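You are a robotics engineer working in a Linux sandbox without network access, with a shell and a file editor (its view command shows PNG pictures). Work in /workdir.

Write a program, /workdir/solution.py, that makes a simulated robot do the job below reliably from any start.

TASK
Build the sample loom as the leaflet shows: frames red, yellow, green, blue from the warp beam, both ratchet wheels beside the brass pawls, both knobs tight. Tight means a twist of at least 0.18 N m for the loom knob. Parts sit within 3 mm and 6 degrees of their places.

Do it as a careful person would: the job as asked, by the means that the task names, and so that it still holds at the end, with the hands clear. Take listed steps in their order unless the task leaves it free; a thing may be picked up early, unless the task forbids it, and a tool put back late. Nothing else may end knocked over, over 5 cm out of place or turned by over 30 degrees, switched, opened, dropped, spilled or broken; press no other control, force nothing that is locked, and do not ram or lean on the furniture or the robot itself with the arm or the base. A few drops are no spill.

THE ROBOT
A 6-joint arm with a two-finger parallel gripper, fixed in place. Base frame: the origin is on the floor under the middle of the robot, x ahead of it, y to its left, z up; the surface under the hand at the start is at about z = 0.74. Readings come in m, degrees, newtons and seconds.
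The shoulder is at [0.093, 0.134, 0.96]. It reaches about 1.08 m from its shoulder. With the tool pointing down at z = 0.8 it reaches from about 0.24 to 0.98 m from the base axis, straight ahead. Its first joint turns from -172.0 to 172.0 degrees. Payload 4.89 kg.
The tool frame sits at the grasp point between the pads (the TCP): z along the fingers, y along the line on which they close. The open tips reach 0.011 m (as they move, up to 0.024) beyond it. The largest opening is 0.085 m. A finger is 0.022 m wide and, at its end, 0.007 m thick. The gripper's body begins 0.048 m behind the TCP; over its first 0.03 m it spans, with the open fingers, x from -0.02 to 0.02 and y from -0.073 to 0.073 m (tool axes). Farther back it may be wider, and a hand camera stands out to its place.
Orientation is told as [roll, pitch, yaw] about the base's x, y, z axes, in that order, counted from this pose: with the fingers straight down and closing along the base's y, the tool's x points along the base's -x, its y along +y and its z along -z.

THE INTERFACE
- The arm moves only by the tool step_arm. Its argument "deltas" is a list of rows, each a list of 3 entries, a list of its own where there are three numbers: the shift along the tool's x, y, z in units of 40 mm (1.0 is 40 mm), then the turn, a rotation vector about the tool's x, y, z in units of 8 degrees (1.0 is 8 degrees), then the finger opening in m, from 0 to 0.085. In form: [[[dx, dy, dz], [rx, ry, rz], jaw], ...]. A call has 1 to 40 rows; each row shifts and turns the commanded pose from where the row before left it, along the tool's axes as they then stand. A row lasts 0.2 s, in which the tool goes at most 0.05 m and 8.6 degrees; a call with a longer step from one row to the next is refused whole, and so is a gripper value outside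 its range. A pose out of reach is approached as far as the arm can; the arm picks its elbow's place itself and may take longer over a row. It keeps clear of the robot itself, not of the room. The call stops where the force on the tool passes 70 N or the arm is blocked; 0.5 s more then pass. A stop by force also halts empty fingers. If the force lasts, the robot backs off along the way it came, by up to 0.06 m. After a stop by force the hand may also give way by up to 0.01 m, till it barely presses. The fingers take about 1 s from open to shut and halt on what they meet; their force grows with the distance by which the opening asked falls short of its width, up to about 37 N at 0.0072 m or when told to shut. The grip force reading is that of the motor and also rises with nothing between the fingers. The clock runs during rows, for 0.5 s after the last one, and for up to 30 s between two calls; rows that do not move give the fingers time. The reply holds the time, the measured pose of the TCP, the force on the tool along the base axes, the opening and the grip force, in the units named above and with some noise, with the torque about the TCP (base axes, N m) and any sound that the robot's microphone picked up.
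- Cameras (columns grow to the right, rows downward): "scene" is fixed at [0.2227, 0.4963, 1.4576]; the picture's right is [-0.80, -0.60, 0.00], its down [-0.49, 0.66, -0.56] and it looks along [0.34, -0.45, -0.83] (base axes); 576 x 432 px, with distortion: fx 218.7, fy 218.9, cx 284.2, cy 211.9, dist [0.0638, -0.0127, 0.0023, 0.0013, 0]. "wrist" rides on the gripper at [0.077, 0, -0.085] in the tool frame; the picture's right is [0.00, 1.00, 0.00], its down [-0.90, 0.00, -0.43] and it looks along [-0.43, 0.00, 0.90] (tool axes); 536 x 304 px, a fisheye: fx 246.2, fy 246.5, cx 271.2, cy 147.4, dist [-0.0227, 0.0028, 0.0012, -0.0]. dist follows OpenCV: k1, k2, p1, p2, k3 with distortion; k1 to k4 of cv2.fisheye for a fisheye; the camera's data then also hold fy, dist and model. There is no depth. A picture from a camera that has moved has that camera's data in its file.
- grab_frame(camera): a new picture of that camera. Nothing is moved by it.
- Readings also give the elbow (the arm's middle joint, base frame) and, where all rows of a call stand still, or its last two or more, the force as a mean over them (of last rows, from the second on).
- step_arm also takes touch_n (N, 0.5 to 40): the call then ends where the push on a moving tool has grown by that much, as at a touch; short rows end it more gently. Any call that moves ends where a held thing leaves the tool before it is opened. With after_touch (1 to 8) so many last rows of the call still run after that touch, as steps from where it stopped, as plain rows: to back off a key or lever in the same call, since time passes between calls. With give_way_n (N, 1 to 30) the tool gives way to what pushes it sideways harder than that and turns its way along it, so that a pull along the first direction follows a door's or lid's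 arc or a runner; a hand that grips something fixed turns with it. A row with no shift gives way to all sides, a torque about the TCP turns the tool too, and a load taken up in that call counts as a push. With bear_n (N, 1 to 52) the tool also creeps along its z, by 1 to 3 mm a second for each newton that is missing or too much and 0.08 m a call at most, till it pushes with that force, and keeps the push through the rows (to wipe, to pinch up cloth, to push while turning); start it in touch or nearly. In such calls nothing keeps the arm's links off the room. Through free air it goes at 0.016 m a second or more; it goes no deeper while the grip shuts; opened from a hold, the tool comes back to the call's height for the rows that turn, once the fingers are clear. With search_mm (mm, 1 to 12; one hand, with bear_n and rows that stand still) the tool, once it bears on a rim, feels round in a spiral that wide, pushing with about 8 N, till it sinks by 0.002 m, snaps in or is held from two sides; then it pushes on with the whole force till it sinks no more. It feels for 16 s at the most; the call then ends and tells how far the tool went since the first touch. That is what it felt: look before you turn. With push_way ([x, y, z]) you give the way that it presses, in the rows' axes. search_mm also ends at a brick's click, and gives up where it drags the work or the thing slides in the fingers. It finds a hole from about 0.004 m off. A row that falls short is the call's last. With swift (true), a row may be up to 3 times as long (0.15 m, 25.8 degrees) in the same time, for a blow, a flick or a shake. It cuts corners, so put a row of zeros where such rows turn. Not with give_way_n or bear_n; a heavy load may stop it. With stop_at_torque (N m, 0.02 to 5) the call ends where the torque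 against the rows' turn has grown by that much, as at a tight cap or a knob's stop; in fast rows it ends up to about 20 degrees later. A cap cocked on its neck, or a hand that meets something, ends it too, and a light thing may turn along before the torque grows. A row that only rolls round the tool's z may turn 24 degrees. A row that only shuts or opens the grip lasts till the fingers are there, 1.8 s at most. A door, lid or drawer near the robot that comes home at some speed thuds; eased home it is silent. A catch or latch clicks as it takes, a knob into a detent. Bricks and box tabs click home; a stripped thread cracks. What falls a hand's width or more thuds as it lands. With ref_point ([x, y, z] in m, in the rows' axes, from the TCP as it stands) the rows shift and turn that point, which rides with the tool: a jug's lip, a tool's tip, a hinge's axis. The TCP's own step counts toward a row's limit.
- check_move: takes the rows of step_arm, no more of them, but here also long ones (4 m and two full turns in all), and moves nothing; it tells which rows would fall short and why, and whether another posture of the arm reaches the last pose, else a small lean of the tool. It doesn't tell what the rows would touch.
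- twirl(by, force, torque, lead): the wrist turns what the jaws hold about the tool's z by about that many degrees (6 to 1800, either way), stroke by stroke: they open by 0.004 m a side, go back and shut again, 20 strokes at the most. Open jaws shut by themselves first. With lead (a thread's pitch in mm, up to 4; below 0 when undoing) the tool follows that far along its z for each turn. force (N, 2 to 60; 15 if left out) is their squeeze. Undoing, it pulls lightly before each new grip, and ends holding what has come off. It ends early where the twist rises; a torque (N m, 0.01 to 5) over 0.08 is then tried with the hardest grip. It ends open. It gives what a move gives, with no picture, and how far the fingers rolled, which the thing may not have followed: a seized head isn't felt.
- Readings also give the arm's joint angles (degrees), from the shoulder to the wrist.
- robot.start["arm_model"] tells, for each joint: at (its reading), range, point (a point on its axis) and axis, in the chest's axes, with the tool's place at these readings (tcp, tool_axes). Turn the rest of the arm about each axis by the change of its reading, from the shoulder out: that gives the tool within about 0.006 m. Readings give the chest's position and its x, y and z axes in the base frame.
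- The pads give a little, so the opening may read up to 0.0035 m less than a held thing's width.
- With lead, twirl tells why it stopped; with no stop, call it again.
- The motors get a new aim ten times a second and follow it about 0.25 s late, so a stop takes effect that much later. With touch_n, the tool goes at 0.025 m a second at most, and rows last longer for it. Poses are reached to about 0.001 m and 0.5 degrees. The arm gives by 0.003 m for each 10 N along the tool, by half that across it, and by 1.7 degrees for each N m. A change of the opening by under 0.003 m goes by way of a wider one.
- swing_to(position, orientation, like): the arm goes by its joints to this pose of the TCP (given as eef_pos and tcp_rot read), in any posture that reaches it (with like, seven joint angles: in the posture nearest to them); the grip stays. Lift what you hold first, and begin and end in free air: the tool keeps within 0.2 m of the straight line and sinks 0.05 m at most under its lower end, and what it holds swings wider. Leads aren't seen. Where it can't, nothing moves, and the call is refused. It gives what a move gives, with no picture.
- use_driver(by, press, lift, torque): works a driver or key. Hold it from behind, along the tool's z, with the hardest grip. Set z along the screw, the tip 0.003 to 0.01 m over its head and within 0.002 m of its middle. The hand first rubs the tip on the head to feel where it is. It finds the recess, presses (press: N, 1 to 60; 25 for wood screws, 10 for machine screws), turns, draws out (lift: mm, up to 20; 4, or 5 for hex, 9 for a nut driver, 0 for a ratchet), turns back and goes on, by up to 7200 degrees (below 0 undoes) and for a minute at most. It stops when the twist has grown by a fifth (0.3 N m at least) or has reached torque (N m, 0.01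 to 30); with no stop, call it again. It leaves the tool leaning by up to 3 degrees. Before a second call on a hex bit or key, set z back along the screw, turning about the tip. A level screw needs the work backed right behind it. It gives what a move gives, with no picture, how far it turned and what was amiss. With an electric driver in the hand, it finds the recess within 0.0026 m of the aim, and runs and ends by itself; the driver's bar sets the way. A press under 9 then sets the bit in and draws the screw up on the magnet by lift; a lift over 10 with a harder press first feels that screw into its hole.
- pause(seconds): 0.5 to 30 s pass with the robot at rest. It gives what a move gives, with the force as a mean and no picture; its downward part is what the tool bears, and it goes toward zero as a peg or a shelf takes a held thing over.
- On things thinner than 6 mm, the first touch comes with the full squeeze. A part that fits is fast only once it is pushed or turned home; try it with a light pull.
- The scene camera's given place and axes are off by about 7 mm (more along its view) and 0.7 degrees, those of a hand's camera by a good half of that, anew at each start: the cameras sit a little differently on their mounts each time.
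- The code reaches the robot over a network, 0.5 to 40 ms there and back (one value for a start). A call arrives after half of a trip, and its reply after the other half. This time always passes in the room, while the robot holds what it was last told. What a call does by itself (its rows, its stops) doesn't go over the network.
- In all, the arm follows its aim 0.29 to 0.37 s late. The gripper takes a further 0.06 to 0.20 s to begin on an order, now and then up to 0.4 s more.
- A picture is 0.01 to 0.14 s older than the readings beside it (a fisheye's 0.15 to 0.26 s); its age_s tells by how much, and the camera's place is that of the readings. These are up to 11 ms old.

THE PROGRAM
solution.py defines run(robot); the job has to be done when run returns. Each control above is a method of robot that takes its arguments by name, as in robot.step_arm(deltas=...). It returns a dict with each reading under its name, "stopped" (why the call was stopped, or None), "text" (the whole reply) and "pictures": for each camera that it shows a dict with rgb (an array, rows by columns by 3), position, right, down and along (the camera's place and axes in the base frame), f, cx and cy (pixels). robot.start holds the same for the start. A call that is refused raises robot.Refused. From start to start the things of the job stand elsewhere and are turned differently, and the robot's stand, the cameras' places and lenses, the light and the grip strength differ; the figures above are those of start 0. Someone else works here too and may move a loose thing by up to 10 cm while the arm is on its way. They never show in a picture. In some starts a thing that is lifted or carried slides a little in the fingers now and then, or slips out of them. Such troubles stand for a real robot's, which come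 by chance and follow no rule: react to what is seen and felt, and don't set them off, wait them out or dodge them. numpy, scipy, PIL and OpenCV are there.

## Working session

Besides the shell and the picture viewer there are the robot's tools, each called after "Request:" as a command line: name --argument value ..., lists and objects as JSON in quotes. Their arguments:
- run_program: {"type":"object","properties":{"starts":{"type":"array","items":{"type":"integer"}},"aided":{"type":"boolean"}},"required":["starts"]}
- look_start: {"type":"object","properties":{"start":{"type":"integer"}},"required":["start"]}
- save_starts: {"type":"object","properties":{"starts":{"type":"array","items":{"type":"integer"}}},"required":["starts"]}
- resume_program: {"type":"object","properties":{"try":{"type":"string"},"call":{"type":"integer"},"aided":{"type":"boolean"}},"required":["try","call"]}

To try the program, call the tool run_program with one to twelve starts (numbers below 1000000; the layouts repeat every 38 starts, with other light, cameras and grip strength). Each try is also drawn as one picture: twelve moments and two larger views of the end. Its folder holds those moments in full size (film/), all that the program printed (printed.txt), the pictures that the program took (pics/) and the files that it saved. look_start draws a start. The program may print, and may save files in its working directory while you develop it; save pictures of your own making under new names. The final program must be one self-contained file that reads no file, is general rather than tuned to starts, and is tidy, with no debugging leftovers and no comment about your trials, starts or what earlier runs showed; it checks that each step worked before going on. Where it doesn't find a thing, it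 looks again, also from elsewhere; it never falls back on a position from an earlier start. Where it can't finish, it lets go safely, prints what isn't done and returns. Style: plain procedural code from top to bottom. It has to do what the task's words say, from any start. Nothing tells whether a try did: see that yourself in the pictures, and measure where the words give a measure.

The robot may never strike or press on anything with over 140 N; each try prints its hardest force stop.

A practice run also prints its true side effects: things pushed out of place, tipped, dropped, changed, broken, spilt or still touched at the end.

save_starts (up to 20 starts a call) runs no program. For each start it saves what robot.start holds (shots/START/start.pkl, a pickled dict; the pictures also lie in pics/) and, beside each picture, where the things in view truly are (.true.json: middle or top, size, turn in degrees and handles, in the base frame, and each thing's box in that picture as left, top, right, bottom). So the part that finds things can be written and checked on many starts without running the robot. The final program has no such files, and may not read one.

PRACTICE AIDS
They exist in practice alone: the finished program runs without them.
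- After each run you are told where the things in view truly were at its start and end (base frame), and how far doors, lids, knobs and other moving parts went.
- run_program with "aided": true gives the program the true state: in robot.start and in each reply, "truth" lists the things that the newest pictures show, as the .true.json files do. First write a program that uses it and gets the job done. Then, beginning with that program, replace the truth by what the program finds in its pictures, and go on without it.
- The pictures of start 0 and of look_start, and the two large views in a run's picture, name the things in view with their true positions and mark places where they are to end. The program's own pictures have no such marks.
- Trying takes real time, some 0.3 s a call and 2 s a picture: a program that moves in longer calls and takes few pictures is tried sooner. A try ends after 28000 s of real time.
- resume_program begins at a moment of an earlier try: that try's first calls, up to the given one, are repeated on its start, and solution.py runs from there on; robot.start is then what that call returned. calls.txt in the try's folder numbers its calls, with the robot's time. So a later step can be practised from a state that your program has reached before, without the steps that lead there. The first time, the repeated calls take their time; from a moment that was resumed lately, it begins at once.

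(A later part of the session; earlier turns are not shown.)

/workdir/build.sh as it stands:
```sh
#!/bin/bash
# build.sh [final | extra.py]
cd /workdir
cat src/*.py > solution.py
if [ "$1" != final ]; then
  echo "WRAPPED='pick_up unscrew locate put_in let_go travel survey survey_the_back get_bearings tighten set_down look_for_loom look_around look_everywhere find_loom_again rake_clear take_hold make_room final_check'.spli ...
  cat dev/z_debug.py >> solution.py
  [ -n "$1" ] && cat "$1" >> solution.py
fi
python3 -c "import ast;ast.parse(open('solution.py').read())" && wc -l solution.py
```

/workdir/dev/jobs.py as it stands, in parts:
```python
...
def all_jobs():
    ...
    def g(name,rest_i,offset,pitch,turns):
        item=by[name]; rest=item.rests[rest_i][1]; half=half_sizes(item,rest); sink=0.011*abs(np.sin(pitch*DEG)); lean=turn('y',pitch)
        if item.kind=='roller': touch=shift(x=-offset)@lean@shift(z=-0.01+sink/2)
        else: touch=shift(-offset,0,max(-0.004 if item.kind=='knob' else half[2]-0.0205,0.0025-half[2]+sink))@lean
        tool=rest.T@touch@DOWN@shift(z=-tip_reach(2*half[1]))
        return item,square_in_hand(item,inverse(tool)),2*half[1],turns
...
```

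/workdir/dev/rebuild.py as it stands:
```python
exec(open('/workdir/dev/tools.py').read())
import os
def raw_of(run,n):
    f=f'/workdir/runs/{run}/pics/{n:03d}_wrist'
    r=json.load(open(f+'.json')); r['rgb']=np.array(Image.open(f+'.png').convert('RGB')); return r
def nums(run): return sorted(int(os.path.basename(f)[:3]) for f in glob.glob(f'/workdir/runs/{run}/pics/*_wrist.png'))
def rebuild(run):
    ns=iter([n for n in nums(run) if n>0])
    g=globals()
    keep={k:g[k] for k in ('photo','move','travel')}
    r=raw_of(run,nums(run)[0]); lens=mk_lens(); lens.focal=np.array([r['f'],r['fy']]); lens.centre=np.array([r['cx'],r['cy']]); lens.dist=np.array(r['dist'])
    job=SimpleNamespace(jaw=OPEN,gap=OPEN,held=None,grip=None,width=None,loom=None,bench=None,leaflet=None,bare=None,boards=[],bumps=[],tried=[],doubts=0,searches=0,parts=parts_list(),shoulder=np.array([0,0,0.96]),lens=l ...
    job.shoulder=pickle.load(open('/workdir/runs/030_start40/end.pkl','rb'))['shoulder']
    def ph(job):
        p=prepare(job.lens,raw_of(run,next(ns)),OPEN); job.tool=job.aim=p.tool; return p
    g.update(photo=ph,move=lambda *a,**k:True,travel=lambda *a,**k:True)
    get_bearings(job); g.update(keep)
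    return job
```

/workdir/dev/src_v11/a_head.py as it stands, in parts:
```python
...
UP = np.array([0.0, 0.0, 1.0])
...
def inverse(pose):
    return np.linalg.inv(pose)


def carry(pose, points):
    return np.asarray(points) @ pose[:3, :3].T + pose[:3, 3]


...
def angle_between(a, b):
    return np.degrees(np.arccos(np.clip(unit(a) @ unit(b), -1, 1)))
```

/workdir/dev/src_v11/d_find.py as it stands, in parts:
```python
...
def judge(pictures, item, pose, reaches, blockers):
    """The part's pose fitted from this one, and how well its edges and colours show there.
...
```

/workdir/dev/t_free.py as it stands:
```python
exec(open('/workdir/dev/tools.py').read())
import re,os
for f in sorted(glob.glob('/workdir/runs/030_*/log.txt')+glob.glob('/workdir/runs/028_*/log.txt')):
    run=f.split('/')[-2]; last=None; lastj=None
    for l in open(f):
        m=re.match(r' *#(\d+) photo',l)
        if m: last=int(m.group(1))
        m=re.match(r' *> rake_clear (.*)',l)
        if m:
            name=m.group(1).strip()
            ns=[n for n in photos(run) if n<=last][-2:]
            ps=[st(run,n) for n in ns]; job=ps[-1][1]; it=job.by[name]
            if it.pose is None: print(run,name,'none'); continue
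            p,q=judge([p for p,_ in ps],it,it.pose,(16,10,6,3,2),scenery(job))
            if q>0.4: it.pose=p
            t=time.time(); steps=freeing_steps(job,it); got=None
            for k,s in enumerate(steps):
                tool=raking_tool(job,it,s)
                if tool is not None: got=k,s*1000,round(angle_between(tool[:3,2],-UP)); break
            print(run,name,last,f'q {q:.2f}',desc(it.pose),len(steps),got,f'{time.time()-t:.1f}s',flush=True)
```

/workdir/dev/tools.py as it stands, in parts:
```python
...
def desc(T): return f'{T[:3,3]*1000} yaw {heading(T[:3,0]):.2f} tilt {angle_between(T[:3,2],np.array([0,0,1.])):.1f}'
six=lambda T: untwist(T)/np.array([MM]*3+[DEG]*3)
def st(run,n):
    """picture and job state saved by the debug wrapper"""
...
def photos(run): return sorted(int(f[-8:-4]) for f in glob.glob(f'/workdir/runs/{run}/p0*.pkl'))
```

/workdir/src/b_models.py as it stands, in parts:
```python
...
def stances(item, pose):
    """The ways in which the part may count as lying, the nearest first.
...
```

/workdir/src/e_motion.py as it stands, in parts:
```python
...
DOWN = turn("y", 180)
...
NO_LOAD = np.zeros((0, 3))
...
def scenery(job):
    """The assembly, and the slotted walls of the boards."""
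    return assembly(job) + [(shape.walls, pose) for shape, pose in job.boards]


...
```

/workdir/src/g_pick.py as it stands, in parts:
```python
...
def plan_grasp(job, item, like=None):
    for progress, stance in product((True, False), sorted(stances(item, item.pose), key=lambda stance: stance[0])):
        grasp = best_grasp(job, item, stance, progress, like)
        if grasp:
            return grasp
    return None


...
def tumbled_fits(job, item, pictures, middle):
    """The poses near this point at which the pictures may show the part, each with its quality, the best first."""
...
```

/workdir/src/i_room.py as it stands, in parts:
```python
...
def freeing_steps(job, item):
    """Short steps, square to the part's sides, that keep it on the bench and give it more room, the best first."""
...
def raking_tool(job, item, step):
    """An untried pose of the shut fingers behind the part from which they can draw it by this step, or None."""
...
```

```bash
cd /workdir; cat src/h_place.py src/i_room.py src/k_run.py; nproc; cat dev/tools.py
```

```text
# ---------------------------------------------------------------- putting down

KNOB_TWIST, KNOB_PITCH = 0.26, 1.0
SEAT_FIT = {"roller": 0.3, "frame": 0.56, "bar": 0.45, "knob": 0.35}
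SEAT_TOLERANCE = np.array([3.5 * MM, 3 * MM, 6 * MM, 5 * DEG, 5 * DEG, 5 * DEG])
NUDGES = np.array([(0, 0), (0, 0), (0, 0.8), (0, -0.8), (0.8, 0), (-0.8, 0), (0, 1.6), (0, -1.6)])


def let_go(job, item):
    set_jaw(job, job.width + (0.0045 if job.width < 0.01 else 0.01))
    job.held, item.pose = None, job.tool @ job.grip
    back = job.aim @ shift(z=-0.03)
    follow(job, line(job, job.aim, back, 0.006) + line(job, back, raised(back, 0.04), 0.02))


def best_resting_tool(job, item):
    """The tool pose for setting the held part down, if possible so that it can be taken well from there.

    Where there is no other room, it goes back to where it lay.
    """
    tools = resting_tools(job, item, job.grip, job.width, 2, give=2 * MM) or [item.pose @ inverse(job.grip)]
    for tool in best_and_some(np.array(tools), 14):
        item.pose = tool @ job.grip
        if best_grasp(job, item, stances(item, item.pose)[0], True):
            return tool
    return tools[0]


def set_down(job, item):
    """Puts the held part on free ground, as near to upright as the grip allows."""
    tool = best_resting_tool(job, item)
    travel(job, raised(tool, 0.05))
    place = tool @ job.grip
    check_grip(job, item, photo(job))
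    tool = place @ inverse(job.grip)
    move(job, raised(tool, 0.02), 0.01)
    feel_towards(job, raised(tool, -0.004), 0.0015, 3.5)
    let_go(job, item)


def check_loom(job, picture):
    """Measures anew where the loom stands and tells whether the picture shows it there."""
    blockers = assembly(job)[1:] + ([(job.held.shape, picture.tool @ job.grip)] if job.held else [])
    pose, quality = fit([picture], LOOM, job.loom, (3, 3, 0.02, 0.01, 0.01, 1), (6, 3, 2), blockers)
    if quality > 0.4:
        job.loom = pose
    return quality


def find_loom_again(job):
    """Looks for a loom that has been moved."""
    pictures = []
    for spin in (0, 60):
        travel(job, looking_down(job.loom[:3, 3] * [1, 1, 0] + 1.04 * UP, heading(job.loom[:3, 3]) + spin, 0))
        pictures.append(photo(job))
    held = [(job.held.shape, picture.tool @ job.grip) for picture in pictures if job.held]
    pose, quality = find_loom(pictures, job.loom[:3, 3], 0.7, held)
    if quality < 0.25:
        raise Setback("the loom is not to be seen")
    job.loom = pose @ turn("z", 0 if pose[:3, 0] @ job.loom[:3, 0] > 0 else 180)


def best_way_in(job, item):
    """The index of the way into place that leaves the arm room and turns the wrist least."""
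    room = room_in_place(job, item, job.grip)
    if room.max() < -0.002:
        raise Setback("it cannot go in as it is held")
    last = arm_for(job, np.array([way @ inverse(job.grip) for way in ways_into_place(job, item)] + [job.tool]))[1]
    spin = np.abs(last[:-1] - last[-1] * (item.kind != "knob")) * (item.kind != "roller")
    return int(np.argmax(np.minimum(room, 0.002) - spin * 1e-6))


def put_in(job, item):
    """Lowers the held part into its place."""
    over_loom = max(item.drop + 0.03, LOOM.high[2] + 0.02 + item.half[2] - item.place[2, 3])
    for _ in range(2):
        choice = best_way_in(job, item)
        travel(job, raised(ways_into_place(job, item)[choice] @ inverse(job.grip), over_loom))
        if check_loom(job, photo(job)) > 0.3:
            break
        find_loom_again(job)
    upright = job.grip[:3, 2]
    for nudge in NUDGES:
        move(job, raised(ways_into_place(job, item)[choice] @ inverse(job.grip), item.drop + 0.014), 0.01)
        picture = photo(job)
        if not grip_is_sure(job, item, picture) and job.doubts < 2:
            job.doubts += 1
            break
        check_loom(job, picture)
        if room_in_place(job, item, job.grip)[choice] < -0.002 or angle_between(upright, job.grip[:3, 2]) > 20:
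            break
        goal = shift(*job.loom[:3, :2] @ nudge * MM) @ ways_into_place(job, item)[choice] @ inverse(job.grip)
        settle(job, raised(goal, item.drop + 0.005), carry(job.grip, (0, 0, -item.half[2])), 0.5 * MM)
        goal = shift(*(job.aim[:3, 3] - goal[:3, 3]) * [1, 1, 0]) @ goal
        if feel_towards(job, raised(goal, item.drop - 0.005), 0.0006 if item.kind == "knob" else 0.0012, 3.5):
            if item.drop < 0.02 or move(job, raised(goal, 0.008), 0.004, touch_n=9):
                feel_towards(job, raised(goal, -0.008), 0.0012, 5)
        if job.tool[2, 3] - goal[2, 3] < (0.008 if item.kind == "knob" else 0.006):
            return
    move(job, raised(job.aim, item.drop + 0.03), 0.01)
    raise Setback("it does not go in as it is held")


def twirl(job, degrees, torque=KNOB_TWIST):
    """Turns the knob and tells whether the twist rose to this torque."""
    take_reading(job, job.robot.twirl(by=degrees, force=15, torque=torque, lead=KNOB_PITCH * np.sign(degrees)))
    job.aim, job.jaw = job.tool, job.gap
    return "twist" in (job.reading["stopped"] or "")


def tighten(job, item):
    """Screws the knob down, and tells whether the twist rises at the thread's end and then holds."""
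    start, job.held = carry(job.tool, job.grip[:3, 3]), None
    height, thread = job.tool[2, 3], start[2] - (job.loom @ item.place)[2, 3]
    for turns in (2, 4, 6, 8):
        if twirl(job, 720) and twirl(job, 60):
            return turns > 4
        if job.gap < job.width:
            break
        place = shift(*start[:2], height - np.clip(thread, 0, turns * KNOB_PITCH * MM))
        feel_towards(job, place @ turn("z", lean_and_yaw(job.tool)[1]) @ DOWN, 0.004, 5)
    return False


def unscrew(job):
    """Undoes the knob in the fingers till it comes off its thread, and holds it."""
    for _ in range(3):
        twirl(job, -900, 2 * KNOB_TWIST)
        if job.gap < job.width + 0.004:
            break
    set_jaw(job, 0)


def seated(job, item):
    """Whether a new picture shows the part in its place."""
    picture = photo(job)
    check_loom(job, picture)
    place = job.loom @ item.place
    pose, quality = fit([picture], item.shape, place, (3, 3, 3, 1, 3, 1), (8, 5, 3, 2), assembly(job))
    return quality > SEAT_FIT[item.kind] and (np.abs(untwist(inverse(place) @ pose)) < SEAT_TOLERANCE).all()


def is_home(job, item):
    """Whether the part was last seen in its place; a knob may be anywhere on its stud."""
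    error = inverse(job.loom @ item.place) @ item.pose
    offset = error[:3, 3] - UP * np.clip(error[2, 3], 0, item.drop * (item.kind == "knob"))
    cosine = {"roller": error[0, 0], "knob": error[2, 2]}.get(item.kind, np.abs(np.diag(error)).min())
    return np.linalg.norm(offset) < 2.3 * MM and cosine > np.cos(5 * DEG)


# ---------------------------------------------------------------- making room

def is_in_the_way(job, item, other):
    """Whether this other part alone keeps the hand from the part."""
    if other is item or other.done or other.pose is None or np.linalg.norm((other.pose - item.pose)[:3, 3]) > 0.15:
        return False
    pose, other.pose = other.pose, None
    grasp = plan_grasp(job, item)
    other.pose = pose
    return grasp is not None


def freeing_steps(job, item):
    """Short steps, square to the part's sides, that keep it on the bench and give it more room, the best first."""
    first = heading(stances(item, item.pose)[0][1][:3, 0])
    yaws = first + np.arange(0, 360, 30 if item.kind == "knob" else 90)
    steps = np.array([(0, 0, 0)] + [carry(turn("z", yaw), (0.05, 0, 0)) for yaw in yaws])
    points = carry(item.pose, item.shape.points[::5])
    swept = np.vstack([points + share * step for step in steps for share in (0.3, 0.6, 1)])
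    room = np.min([distance_to(shape, carry(inverse(pose), swept)) for shape, pose in obstacles(job, item)
                   if all(shape is not flat for flat in [TABLE] + BOARDS)], axis=0).reshape(len(steps), -1)
    merit = np.minimum(room, 0.06).mean(axis=1) + np.minimum(room.min(axis=1), 0.02)
    depth = depth_on_bench(job, item.pose[:3, 3] + steps)
    useful = (merit > merit[0] - 0.004) & (depth > min(0.06, depth[0])) & steps.any(axis=1)
    return steps[useful][np.argsort(-merit[useful])]


def raking_tool(job, item, step):
    """An untried pose of the shut fingers behind the part from which they can draw it by this step, or None."""
    heights = carry(item.pose, item.shape.points)[:, 2]
    levels = np.maximum(heights.max() - [0.008, 0.016], max(heights.min(), TABLE_Z) + 0.004)
    tips = np.vstack([grid_points(shift(*item.pose[:2, 3], z), (0.22, 0.22), 0.003) for z in levels]).reshape(-1, 3)
    away = [distance_to(item.shape, carry(inverse(item.pose), tips + share * step)) for share in (0, 0.15, 0.3, 0.45)]
    tips = tips[(away[0] > 0.008) & (np.min(away, axis=0) < -0.002)]
    fingers = DOWN @ shift(z=-tip_reach(0))
    leans = [raised(turn("z", heading(step) + yaw) @ turn("xy", lean) @ fingers, 0.004 * any(lean))
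             for yaw in range(0, 360, 90) for lean in ((0, 0), (25, 0), (-25, 0), (0, 25), (0, -25))]
    tools = np.array([shift(*tip) @ lean for tip in tips[::len(tips) // 300 + 1] for lean in leans]).reshape(-1, 4, 4)
    for other in job.tried:
        tools = tools[np.linalg.norm((tools - other)[:, :3, 3], axis=1) > 0.015]
    way_in = [clearance(job, tools @ shift(z=-back), 0, load=finger_ribs(0)) for back in (0, 0.02, 0.06)]
    draw = [clearance(job, shift(*share * step) @ tools, 0, item, finger_ribs(0)) for share in (0.25, 0.5, 0.75, 1)]
    room = np.min(way_in + draw, axis=0)
    tools, room = tools[room > 0.0015], room[room > 0.0015]
    askew = np.linalg.norm(np.cross(tools[:, :3, 3] - item.pose[:3, 3], unit(step)), axis=1)
    return tools[(np.minimum(room, 0.004) - 0.01 * askew).argmax()] if len(tools) else None


def rake_clear(job, item):
    """Reaches behind the part with shut fingers and draws it to where it has more room."""
    job.bumps = []
    for step in freeing_steps(job, item):
        tool = raking_tool(job, item, step)
        if tool is not None:
            break
    else:
        raise Setback("there is no room to take it")
    job.tried.append(tool)
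    set_jaw(job, 0)
    travel(job, tool @ shift(z=-0.06))
    reach_in(job, tool)
    item.pose, item.strayed_to = None, item.pose[:3, 3] + step
    move(job, shift(*step) @ job.aim, 0.002, touch_n=8)
    move(job, shift(*-0.1 * step) @ job.aim @ shift(z=-0.06))


def make_room(job, item):
    """Takes away what keeps the hand from the part, or else draws the part out."""
    for other in job.parts:
        if is_in_the_way(job, item, other):
            grasp = locate(job, other)
            if item.pose is None or plan_grasp(job, item):
                return
            if grasp:
                return pick_up(job, other, grasp)
    rake_clear(job, item)


# ---------------------------------------------------------------- the job

def new_job(robot):
    start, raw = robot.start, robot.start["pictures"]["wrist"]
    job = SimpleNamespace(robot=robot, jaw=OPEN, held=None, grip=None, width=None, loom=None, bench=None, leaflet=None,
                          bare=None, boards=[], bumps=[], tried=[], doubts=0, searches=0, parts=parts_list(),
                          shoulder=np.add(start["chest position"], start["arm_model"]["point"][0]))
    take_reading(job, start)
    job.aim = job.tool
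    job.lens = SimpleNamespace(focal=np.array([raw["f"], raw["fy"]]), centre=np.array([raw["cx"], raw["cy"]]),
                               dist=np.array(raw["dist"]), mount=inverse(job.tool) @ camera_pose(raw),
                               correction=np.eye(4), margin=19, greys=[])
    return job


def begin(job):
    for _ in range(3):
        try:
            return get_bearings(job)
        except Setback as setback:
            print(f"Looking round: {setback}")
    raise Setback("the loom and its parts could not be made out")


def advance(job, item):
    """Finds the part and does what it needs next; tells whether it is then in its place."""
    if job.held:
        set_down(job, job.held)
        job.tried = []
    grasp = locate(job, item)
    if is_home(job, item) and not item.loose:
        return True
    if grasp is None:
        make_room(job, item)
        return False
    pick_up(job, item, grasp)
    if not grasp.direct:
        return False
    put_in(job, item)
    item.loose = item.kind == "knob" and not tighten(job, item)
    let_go(job, item)
    if item.loose or not seated(job, item):
        raise Setback("it does not sit right")
    return True


def build_in(job, item):
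    """Brings one part into its place, trying anew after each setback."""
    job.bumps, job.tried, job.doubts, job.searches = [], [], 0, 0
    latest = job.reading["time"] + 1000
    for _ in range(14):
        try:
            item.done = advance(job, item)
        except Setback as setback:
            print(f"{item.name}: {setback}")
        if item.done:
            return
        if job.searches > 2 or job.reading["time"] > latest:
            break
    raise Setback(f"the {item.name} could not be put in")


def stand_back(job):
    """Sets down whatever is still held and takes the hand well clear."""
    try:
        if job.held:
            set_down(job, job.held)
    except Setback:
        if job.held:
            feel_towards(job, raised(job.tool, TABLE_Z - job.tool[2, 3]), 0.004, 3.5)
            let_go(job, job.held)
    if job.loom is not None:
        yaw = heading(job.loom[:3, 3])
        travel(job, looking_down(carry(turn("z", yaw), (0.5, 0, 1.08)), yaw, 0))


def run(robot):
    job = new_job(robot)
    try:
        begin(job)
        for item in job.parts:
            build_in(job, item)
    except (Setback, robot.Refused) as trouble:
        print(f"Stopped: {trouble}.")
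    try:
        stand_back(job)
    except (Setback, robot.Refused) as trouble:
        print(f"The hand is not clear: {trouble}.")
    missing = [item.name for item in job.parts if not item.done]
    print("Not done: " + ", ".join(missing) + "." if missing else "The loom is built.")
2
import pickle,glob,json,time,sys
from PIL import Image
exec(''.join(open(f).read() for f in sorted(glob.glob('/workdir/src/*.py'))))
np.set_printoptions(precision=2,suppress=True,linewidth=160)
def mk_lens(h=None):
    mount=shift(0.0771,0,-0.0843); mount[:3,:3]=Rotation.from_matrix(np.array([[0,1,0],[-0.9028,0,-0.4301],[-0.4301,0,0.9028]]).T).as_matrix()
    return SimpleNamespace(focal=np.array([246.2,246.5]),centre=np.array([271.2,147.4]),dist=np.array([-0.0227,0.0028,0.0012,0]),mount=mount,correction=np.eye(4) if h is None else twist(h),margin=19 if h is None else 7,greys=[])
def ld(lens,f):
    d=pickle.load(open(f,'rb')); p=prepare(lens,d['pictures']['wrist'],d['finger_gap']); p.truth=d.get('truth'); return p
def draw(pic,items,z=3,crop=None,reach=3,gamma=0.7,mask=False):
    im=(255*(np.clip(pic.rgb,0,255)/255)**gamma).astype(np.uint8)
    if mask: im[cv2.morphologyEx(pic.free,cv2.MORPH_GRADIENT,np.ones((2,2)))>0]=(255,0,255)
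    im=cv2.resize(im,None,fx=z,fy=z,interpolation=cv2.INTER_CUBIC); allp=[]
    for shape,pose in items:
        e=visible_edges(pic,shape,pose)
        if not len(e.points): continue
        m=match_edges(pic,e,pose,reach); px=project(pic,carry(pose,e.points)); allp.append(px)
        for q,o,s in zip(px,m.offset,m.score):
            c=(0,255,0) if abs(o)<0.9 and s>0.15 else (255,0,0) if s>0.15 else (0,120,255)
            cv2.circle(im,tuple(((q+.5)*z-.5).round().astype(int).tolist()),1,c,-1)
    if crop and allp:
        a=np.vstack(allp);c=((a.min(0)+a.max(0))/2*z).astype(int);w,h=crop
        x=int(np.clip(c[0]-w//2,0,im.shape[1]-w));y=int(np.clip(c[1]-h//2,0,im.shape[0]-h));im=im[y:y+h,x:x+w]
    elif crop: im=im[:crop[1],:crop[0]]
    return np.ascontiguousarray(im)
def grid(ims,n,f='/tmp/a.png'):
    ims=list(ims)+[ims[0]*0]*(-len(ims)%n)
    Image.fromarray(np.vstack([np.hstack(ims[i:i+n]) for i in range(0,len(ims),n)])).save(f)
def label(im,t):
    cv2.putText(im,str(t),(4,16),0,0.5,(255,255,0),1); return im
def desc(T): return f'{T[:3,3]*1000} yaw {heading(T[:3,0]):.2f} tilt {angle_between(T[:3,2],np.array([0,0,1.])):.1f}'
six=lambda T: untwist(T)/np.array([MM]*3+[DEG]*3)
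def st(run,n):
    """picture and job state saved by the debug wrapper"""
    d=pickle.load(open(f'/workdir/runs/{run}/p{n:04d}.pkl','rb'))
    job=SimpleNamespace(**{k:d[k] for k in 'loom bench leaflet lens grip tool gap jaw shoulder'.split()},parts=parts_list(),bumps=[],tried=[],held=None,width=d.get('width'),boards=[(BOARDS[i],p) for i,p in d.get('boards',[])],searches=0,doubts=0); job.aim=job.tool
    try: job.bare=pickle.load(open(f'/workdir/runs/{run}/end.pkl','rb')).get('bare')
    except OSError: pass
    if getattr(job,'bare',None): job.bare=(job.bare[0],job.bare[1]>0)
    for p in job.parts:
        p.pose,p.done=d['parts'][p.name]
        if p.name==d['held']: job.held=p
    pic=prepare(job.lens,d['raw'],d['gap']); pic.truth=d['truth']; job.by={p.name:p for p in job.parts}
    return pic,job
def photos(run): return sorted(int(f[-8:-4]) for f in glob.glob(f'/workdir/runs/{run}/p0*.pkl'))
```

```bash
cd /workdir; export OMP_NUM_THREADS=1
cat > dev/t_ribs.py <<'E'
exec(open('/workdir/dev/jobs.py').read())
jobs=all_jobs(); print(len(jobs))
new=finger_ribs; n=d=0
for run,job in jobs.items():
    job.tried=[]; job.bumps=[]
    for it in job.parts:
        if it.pose is None: print(run,it.name,'no pose'); continue
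        finger_ribs=new; a=plan_grasp(job,it)
        finger_ribs=lambda gap: NO_LOAD; b=plan_grasp(job,it)
        n+=1
        same=(a is None and b is None) or (a is not None and b is not None and np.allclose(a.tool,b.tool) and a.opening==b.opening)
        if not same:
            d+=1; f=lambda g: None if g is None else (round(g.opening*1000),g.direct,round(angle_between(g.tool[:3,2],-UP)),carry(inverse(it.pose),g.tool[:3,3])*1000)
            print(run,it.name,'new',f(a),'old',f(b),flush=True)
        it.done=True
print(n,d)
E
(timeout 280 python3 dev/t_ribs.py > /tmp/ribs.txt 2>&1 &) ; timeout 280 python3 dev/t_free.py; sleep 5; cat /tmp/ribs.txt
```

```text
028_start25 back cross beam 54 q 0.55 [ 788.96 -135.18  755.17] yaw -127.70 tilt 50.5 3 None 4.8s
028_start25 back cross beam 58 q 0.64 [ 788.97 -135.49  756.32] yaw -127.79 tilt 34.4 4 None 7.7s
028_start25 back cross beam 62 q 0.67 [ 788.83 -135.9   756.27] yaw -127.77 tilt 34.7 4 None 8.2s
028_start25 back cross beam 66 q 0.65 [ 788.75 -135.63  756.39] yaw -127.58 tilt 33.1 4 None 10.8s
028_start25 back cross beam 70 q 0.66 [ 788.98 -135.73  756.36] yaw -127.62 tilt 33.9 4 None 10.8s
028_start25 back cross beam 74 q 0.66 [ 789.26 -135.26  756.63] yaw -128.10 tilt 34.8 4 (2, array([-30.85, -39.34,   0.  ]), 25) 4.9s
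028_start25 back cross beam 92 q 0.85 [ 762.   -170.06  756.29] yaw -123.25 tilt 2.3 4 (1, array([-27.42, -41.81,   0.  ]), 25) 5.4s
028_start25 back cross beam 111 q 0.84 [ 762.78 -168.17  756.24] yaw -123.56 tilt 2.3 4 (1, array([-27.64, -41.66,   0.  ]), 25) 5.4s
028_start25 back cross beam 198 q 0.63 [ 767.84 -137.09  756.21] yaw 49.93 tilt 0.0 3 (1, array([-32.19, -38.26,   0.  ]), 25) 5.2s
028_start39 back cross beam 90 q 0.62 [ 765.05 -184.56  756.52] yaw -134.39 tilt 0.7 2 (0, array([-34.98, -35.73,   0.  ]), 0) 0.9s
028_start50 back cross beam 55 q 0.73 [ 742.54 -145.55  757.35] yaw -135.04 tilt 90.0 3 None 5.7s
028_start50 back cross beam 99 q 0.91 [ 708.04 -176.17  756.79] yaw 52.06 tilt 3.1 3 (1, array([-30.74, -39.43,   0.  ]), 25) 5.4s
028_start50 back cross beam 130 q 0.77 [ 710.59 -173.97  757.9 ] yaw 51.32 tilt 0.2 3 (1, array([-31.25, -39.03,   0.  ]), 25) 5.5s
030_start40 back cross beam 305 q 0.88 [ 791.71 -105.33  756.01] yaw -140.01 tilt 0.6 2 (1, array([-38.31, -32.13,   0.  ]), 0) 5.2s
030_start44 back cross beam 275 q 0.57 [ 722.5  -129.16  761.78] yaw -138.34 tilt 2.7 4 (2, array([37.35, 33.24,  0.  ]), 0) 8.3s
030_start48 back cross beam 272 q 0.86 [ 756.4  -210.97  756.72] yaw -140.57 tilt 5.7 2 (1, array([38.62, 31.76,  0.  ]), 0) 6.0s
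030_start48 back cross beam 308 q 0.86 [ 772.94 -187.8   763.53] yaw -143.84 tilt 1.6 3 (1, array([-40.37, -29.5 ,   0.  ]), 0) 5.1s
030_start52 back cross beam 267 q 0.80 [ 760.47 -112.37  756.98] yaw -131.50 tilt 8.3 4 (1, array([33.13, 37.44,  0.  ]), 0) 4.6s
030_start52 back cross beam 303 q 0.71 [787.   -78.08 759.93] yaw -134.10 tilt 8.8 4 (0, array([-35.91,  34.79,   0.  ]), 25) 2.7s
030_start52 back cross beam 313 q 0.83 [787.15 -77.89 756.66] yaw -133.14 tilt 3.1 3 (0, array([-36.48,  34.19,   0.  ]), 0) 3.9s
030_start63 back cross beam 271 q 0.74 [ 798.83 -139.92  756.34] yaw 52.12 tilt 0.0 4 (1, array([30.7 , 39.47,  0.  ]), 0) 4.7s
030_start63 back cross beam 307 q 0.76 [ 779.26 -160.54  756.33] yaw 54.29 tilt 0.0 3 (1, array([-29.18, -40.6 ,   0.  ]), 0) 4.7s
030_start63 back cross beam 343 q 0.75 [ 799.43 -131.25  755.88] yaw 50.13 tilt 0.1 3 (1, array([32.06, 38.37,  0.  ]), 0) 4.7s
030_start63 back cross beam 353 q 0.91 [ 798.78 -131.07  755.86] yaw 50.53 tilt 0.7 3 (1, array([31.78, 38.6 ,  0.  ]), 0) 4.9s
030_start63 back cross beam 410 q 0.87 [ 814.68 -107.59  755.5 ] yaw -133.18 tilt 0.9 3 (0, array([-36.46,  34.21,   0.  ]), 0) 4.1s
030_start63 back cross beam 430 q 0.85 [ 814.43 -107.37  755.97] yaw -133.21 tilt 0.7 3 (0, array([-36.44,  34.24,   0.  ]), 0) 4.1s
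030_start88 back cross beam 272 q 0.74 [ 750.17 -147.93  756.91] yaw -134.83 tilt 0.0 4 (1, array([35.25, 35.46,  0.  ]), 0) 4.4s
030_start88 back cross beam 308 q 0.84 [ 722.38 -174.43  757.55] yaw -131.80 tilt 14.8 3 (1, array([-33.33, -37.27,   0.  ]), 0) 4.5s
030_start99 back cross beam 273 q 0.65 [ 746.99 -221.61  757.06] yaw -130.88 tilt 0.0 4 (1, array([32.72, 37.8 ,  0.  ]), 0) 5.0s
030_start99 back cross beam 309 q 0.79 [ 719.81 -246.8   756.86] yaw -128.35 tilt 3.9 3 (1, array([-31.03, -39.21,   0.  ]), 0) 5.0s
34
030_start52 back cross beam new (34, True, 0, array([ 8.  ,  0.  , 17.72])) old (42, True, 0, array([ 8.  ,  0.  , 17.72]))
030_start52 second knob new (47, True, 0, array([ 0.  , -0.  , 19.93])) old (47, True, 0, array([ 0.  , -0.  , 19.93]))
031_start215 reed rail new (40, True, 1, array([-20.  ,   0.  ,  18.82])) old (40, True, 1, array([-8.  ,  0.  , 18.82]))
442 3
```

```bash
cd /workdir; export OMP_NUM_THREADS=1
cat > dev/t_free2.py <<'E'
exec(open('/workdir/dev/tools.py').read())
new=finger_ribs
for run,last in (('028_start25',54),('028_start25',62),('028_start25',70),('028_start50',55)):
    ns=[n for n in photos(run) if n<=last][-2:]
    ps=[st(run,n) for n in ns]; job=ps[-1][1]; it=job.by['back cross beam']
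    p,q=judge([p for p,_ in ps],it,it.pose,(16,10,6,3,2),scenery(job))
    if q>0.4: it.pose=p
    print(run,last,len(job.boards),[o.name for o in job.parts if not o.done and o.pose is not None and np.linalg.norm((o.pose-it.pose)[:3,3])<0.15])
    for finger_ribs in (new,lambda gap: NO_LOAD):
        steps=freeing_steps(job,it)
        print('   ',[raking_tool(job,it,s) is not None for s in steps],flush=True)
E
cat > dev/t1153b.py <<'E'
exec(open('/workdir/dev/tools.py').read())
run='032_start1153'
for ns in ((291,293,295),(301,303)):
    ps=[st(run,n) for n in ns]; job=ps[-1][1]; pics=[p for p,_ in ps]; it=job.by['castle board']; place=job.loom@it.place
    t=time.time(); fits=tumbled_fits(job,it,pics,place[:3,3]); print(f'{time.time()-t:.0f}s',[(round(q,2),six(inverse(place)@p)) for p,q in fits[:3]])
    it.pose=fits[0][0]; t=time.time(); g=plan_grasp(job,it)
    print(f'{time.time()-t:.0f}s',[s[0] for s in stances(it,it.pose)], g and (g.direct,g.opening,g.width,desc(g.tool),six(inverse(place)@g.tool@DOWN)))
E
(timeout 200 python3 dev/t1153b.py > /tmp/b.txt 2>&1 &); timeout 200 python3 dev/t_free2.py; sleep 3; cat /tmp/b.txt; grep -n "def stances" -A22 src/*.py
```

```text
028_start25 54 2 ['red heddle frame', 'yellow heddle frame', 'green heddle frame', 'blue heddle frame', 'reed', 'back cross beam', 'front cross beam']
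    [False, False, False]
    [False, False, False]
028_start25 62 2 ['red heddle frame', 'yellow heddle frame', 'green heddle frame', 'blue heddle frame', 'reed', 'back cross beam', 'front cross beam']
    [False, False, False, False]
    [False, False, False, False]
028_start25 70 2 ['red heddle frame', 'yellow heddle frame', 'green heddle frame', 'blue heddle frame', 'reed', 'back cross beam', 'front cross beam']
    [False, False, False, False]
    [False, False, False, False]
028_start50 55 2 ['red heddle frame', 'yellow heddle frame', 'green heddle frame', 'blue heddle frame', 'reed', 'back cross beam', 'front cross beam']
    [False, False, False]
    [False, False, False]
8s [(np.float64(0.85), array([ -1.07, -10.82,  13.58,  31.66,   0.2 ,  -2.15])), (np.float64(0.39), array([ 0.27,  1.42,  6.73, 89.99, -1.06, -2.21]))]
0s [0, 2] (True, np.float64(0.07), np.float64(0.05), '[ 539.63 -264.78  892.13] yaw 163.74 tilt 148.3', array([  6.81, -20.22,  28.28,   0.3 , -48.52, 171.13]))
7s [(np.float64(0.71), array([ -1.27, -10.88,  13.39,  31.85,   0.42,  -2.16])), (np.float64(0.37), array([-6.38, -0.9 ,  0.82, 69.1 ,  0.37, -2.43]))]
0s [0, 2] (True, np.float64(0.07), np.float64(0.05), '[ 539.79 -264.71  891.87] yaw 163.79 tilt 148.1', array([  6.67, -20.33,  28.03,   0.65, -48.81, 171.04]))
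src/b_models.py:148:def stances(item, pose):
src/b_models.py-149-    """The ways in which the part may count as lying, the nearest first.
src/b_models.py-150-
src/b_models.py-151-    Each is its quarter turns from upright, its frame turned z upward, and that frame's turn back.
src/b_models.py-152-    """
src/b_models.py-153-    pose = spun(item, pose, np.cross(UP, pose[:3, 2 if item.kind == "knob" else 0]))
src/b_models.py-154-    options = [(turns, pose @ rest.T, rest) for turns, rest in item.rests]
src/b_models.py-155-    options.sort(key=lambda option: -option[1][2, 2] - 0.2 * (option[0] == 0))
src/b_models.py-156-    return options[:1] + [option for option in options[1:] if option[1][2, 2] > 0.45]
src/b_models.py-157-
src/b_models.py-158-
src/b_models.py-159-def half_sizes(item, rest):
src/b_models.py-160-    return np.abs(rest[:3, :3]) @ item.half
src/b_models.py-161-
src/b_models.py-162-
src/b_models.py-163-def parts_list():
src/b_models.py-164-    """The parts in the leaflet's order."""
src/b_models.py-165-    beam = bar_model(22, 18, "wood")
src/b_models.py-166-    knob = model([peg(0, 0, (-4, 9), 27.3, "knob"), peg(0, 0, (-9, -4), 18, "knob"),
src/b_models.py-167-                  peg(0, 0, (-9.05, 9.05), 7.4, "hole")], 1.5)
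src/b_models.py-168-    return [part("warp beam", "roller", roller_model(rod((-49.5, 49.5), 41.3, "yarn")), -100, 44.8, 18),
src/b_models.py-169-            part("take-up roller", "roller", roller_model(), 102.6, 44.8, 18),
src/b_models.py-170-            part("red heddle frame", "frame", frame_model(80, "red"), -45, 71.8, 85),
```

```bash
cd /workdir; ./build.sh final; awk 'length>120' solution.py | wc -l
python3 - <<'E'
import ast,re,collections
src=open('/workdir/solution.py').read(); t=ast.parse(src)
names=collections.Counter(n.id for n in ast.walk(t) if isinstance(n,ast.Name) and isinstance(n.ctx,ast.Load))
top=[]
for n in t.body:
    if isinstance(n,(ast.FunctionDef,ast.ClassDef)): top.append(n.name)
    elif isinstance(n,ast.Assign): top+= [x.id for tg in n.targets for x in ast.walk(tg) if isinstance(x,ast.Name)]
print('unused',[n for n in top if not names[n]],'dups',[n for n,c in collections.Counter(top).items() if c>1])
import builtins
for f in t.body:
    if isinstance(f,ast.FunctionDef):
        st={n.id for n in ast.walk(f) if isinstance(n,ast.Name) and isinstance(n.ctx,ast.Store)}|{a.arg for g in ast.walk(f) if isinstance(g,ast.arguments) for a in g.args+g.kwonlyargs+[x for x in (g.vararg,g.kwarg) if x]}|{h.name for h in ast.walk(f) if isinstance(h,ast.ExceptHandler) and h.name}
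        ld={n.id for n in ast.walk(f) if isinstance(n,ast.Name) and isinstance(n.ctx,ast.Load)}
        un=st-ld-{'_'}; ud=ld-st-set(top)-set(dir(builtins))-{'np','cv2','ndimage','Rotation','product','SimpleNamespace'}
        if un or ud: print(f.name,'unused',un,'undefined',ud)
E
grep -n -i -E "open\(|truth|pickle|debug|start ?[0-9]|trial|todo" solution.py; grep -n "print(" solution.py; cp solution.py dev/final_v12.py; cp -r src dev/src_v12
```

```text
1850 solution.py
0
unused ['run'] dups []
last_seen unused {'job'} undefined set()
1020:        print(f"Looking from where the arm got to: {setback}")
1781:            print(f"Looking round: {setback}")
1815:            print(f"{item.name}: {setback}")
1844:        print(f"Stopped: {trouble}.")
1848:        print(f"The hand is not clear: {trouble}.")
1850:    print("Not done: " + ", ".join(missing) + "." if missing else "The loom is built.")
```

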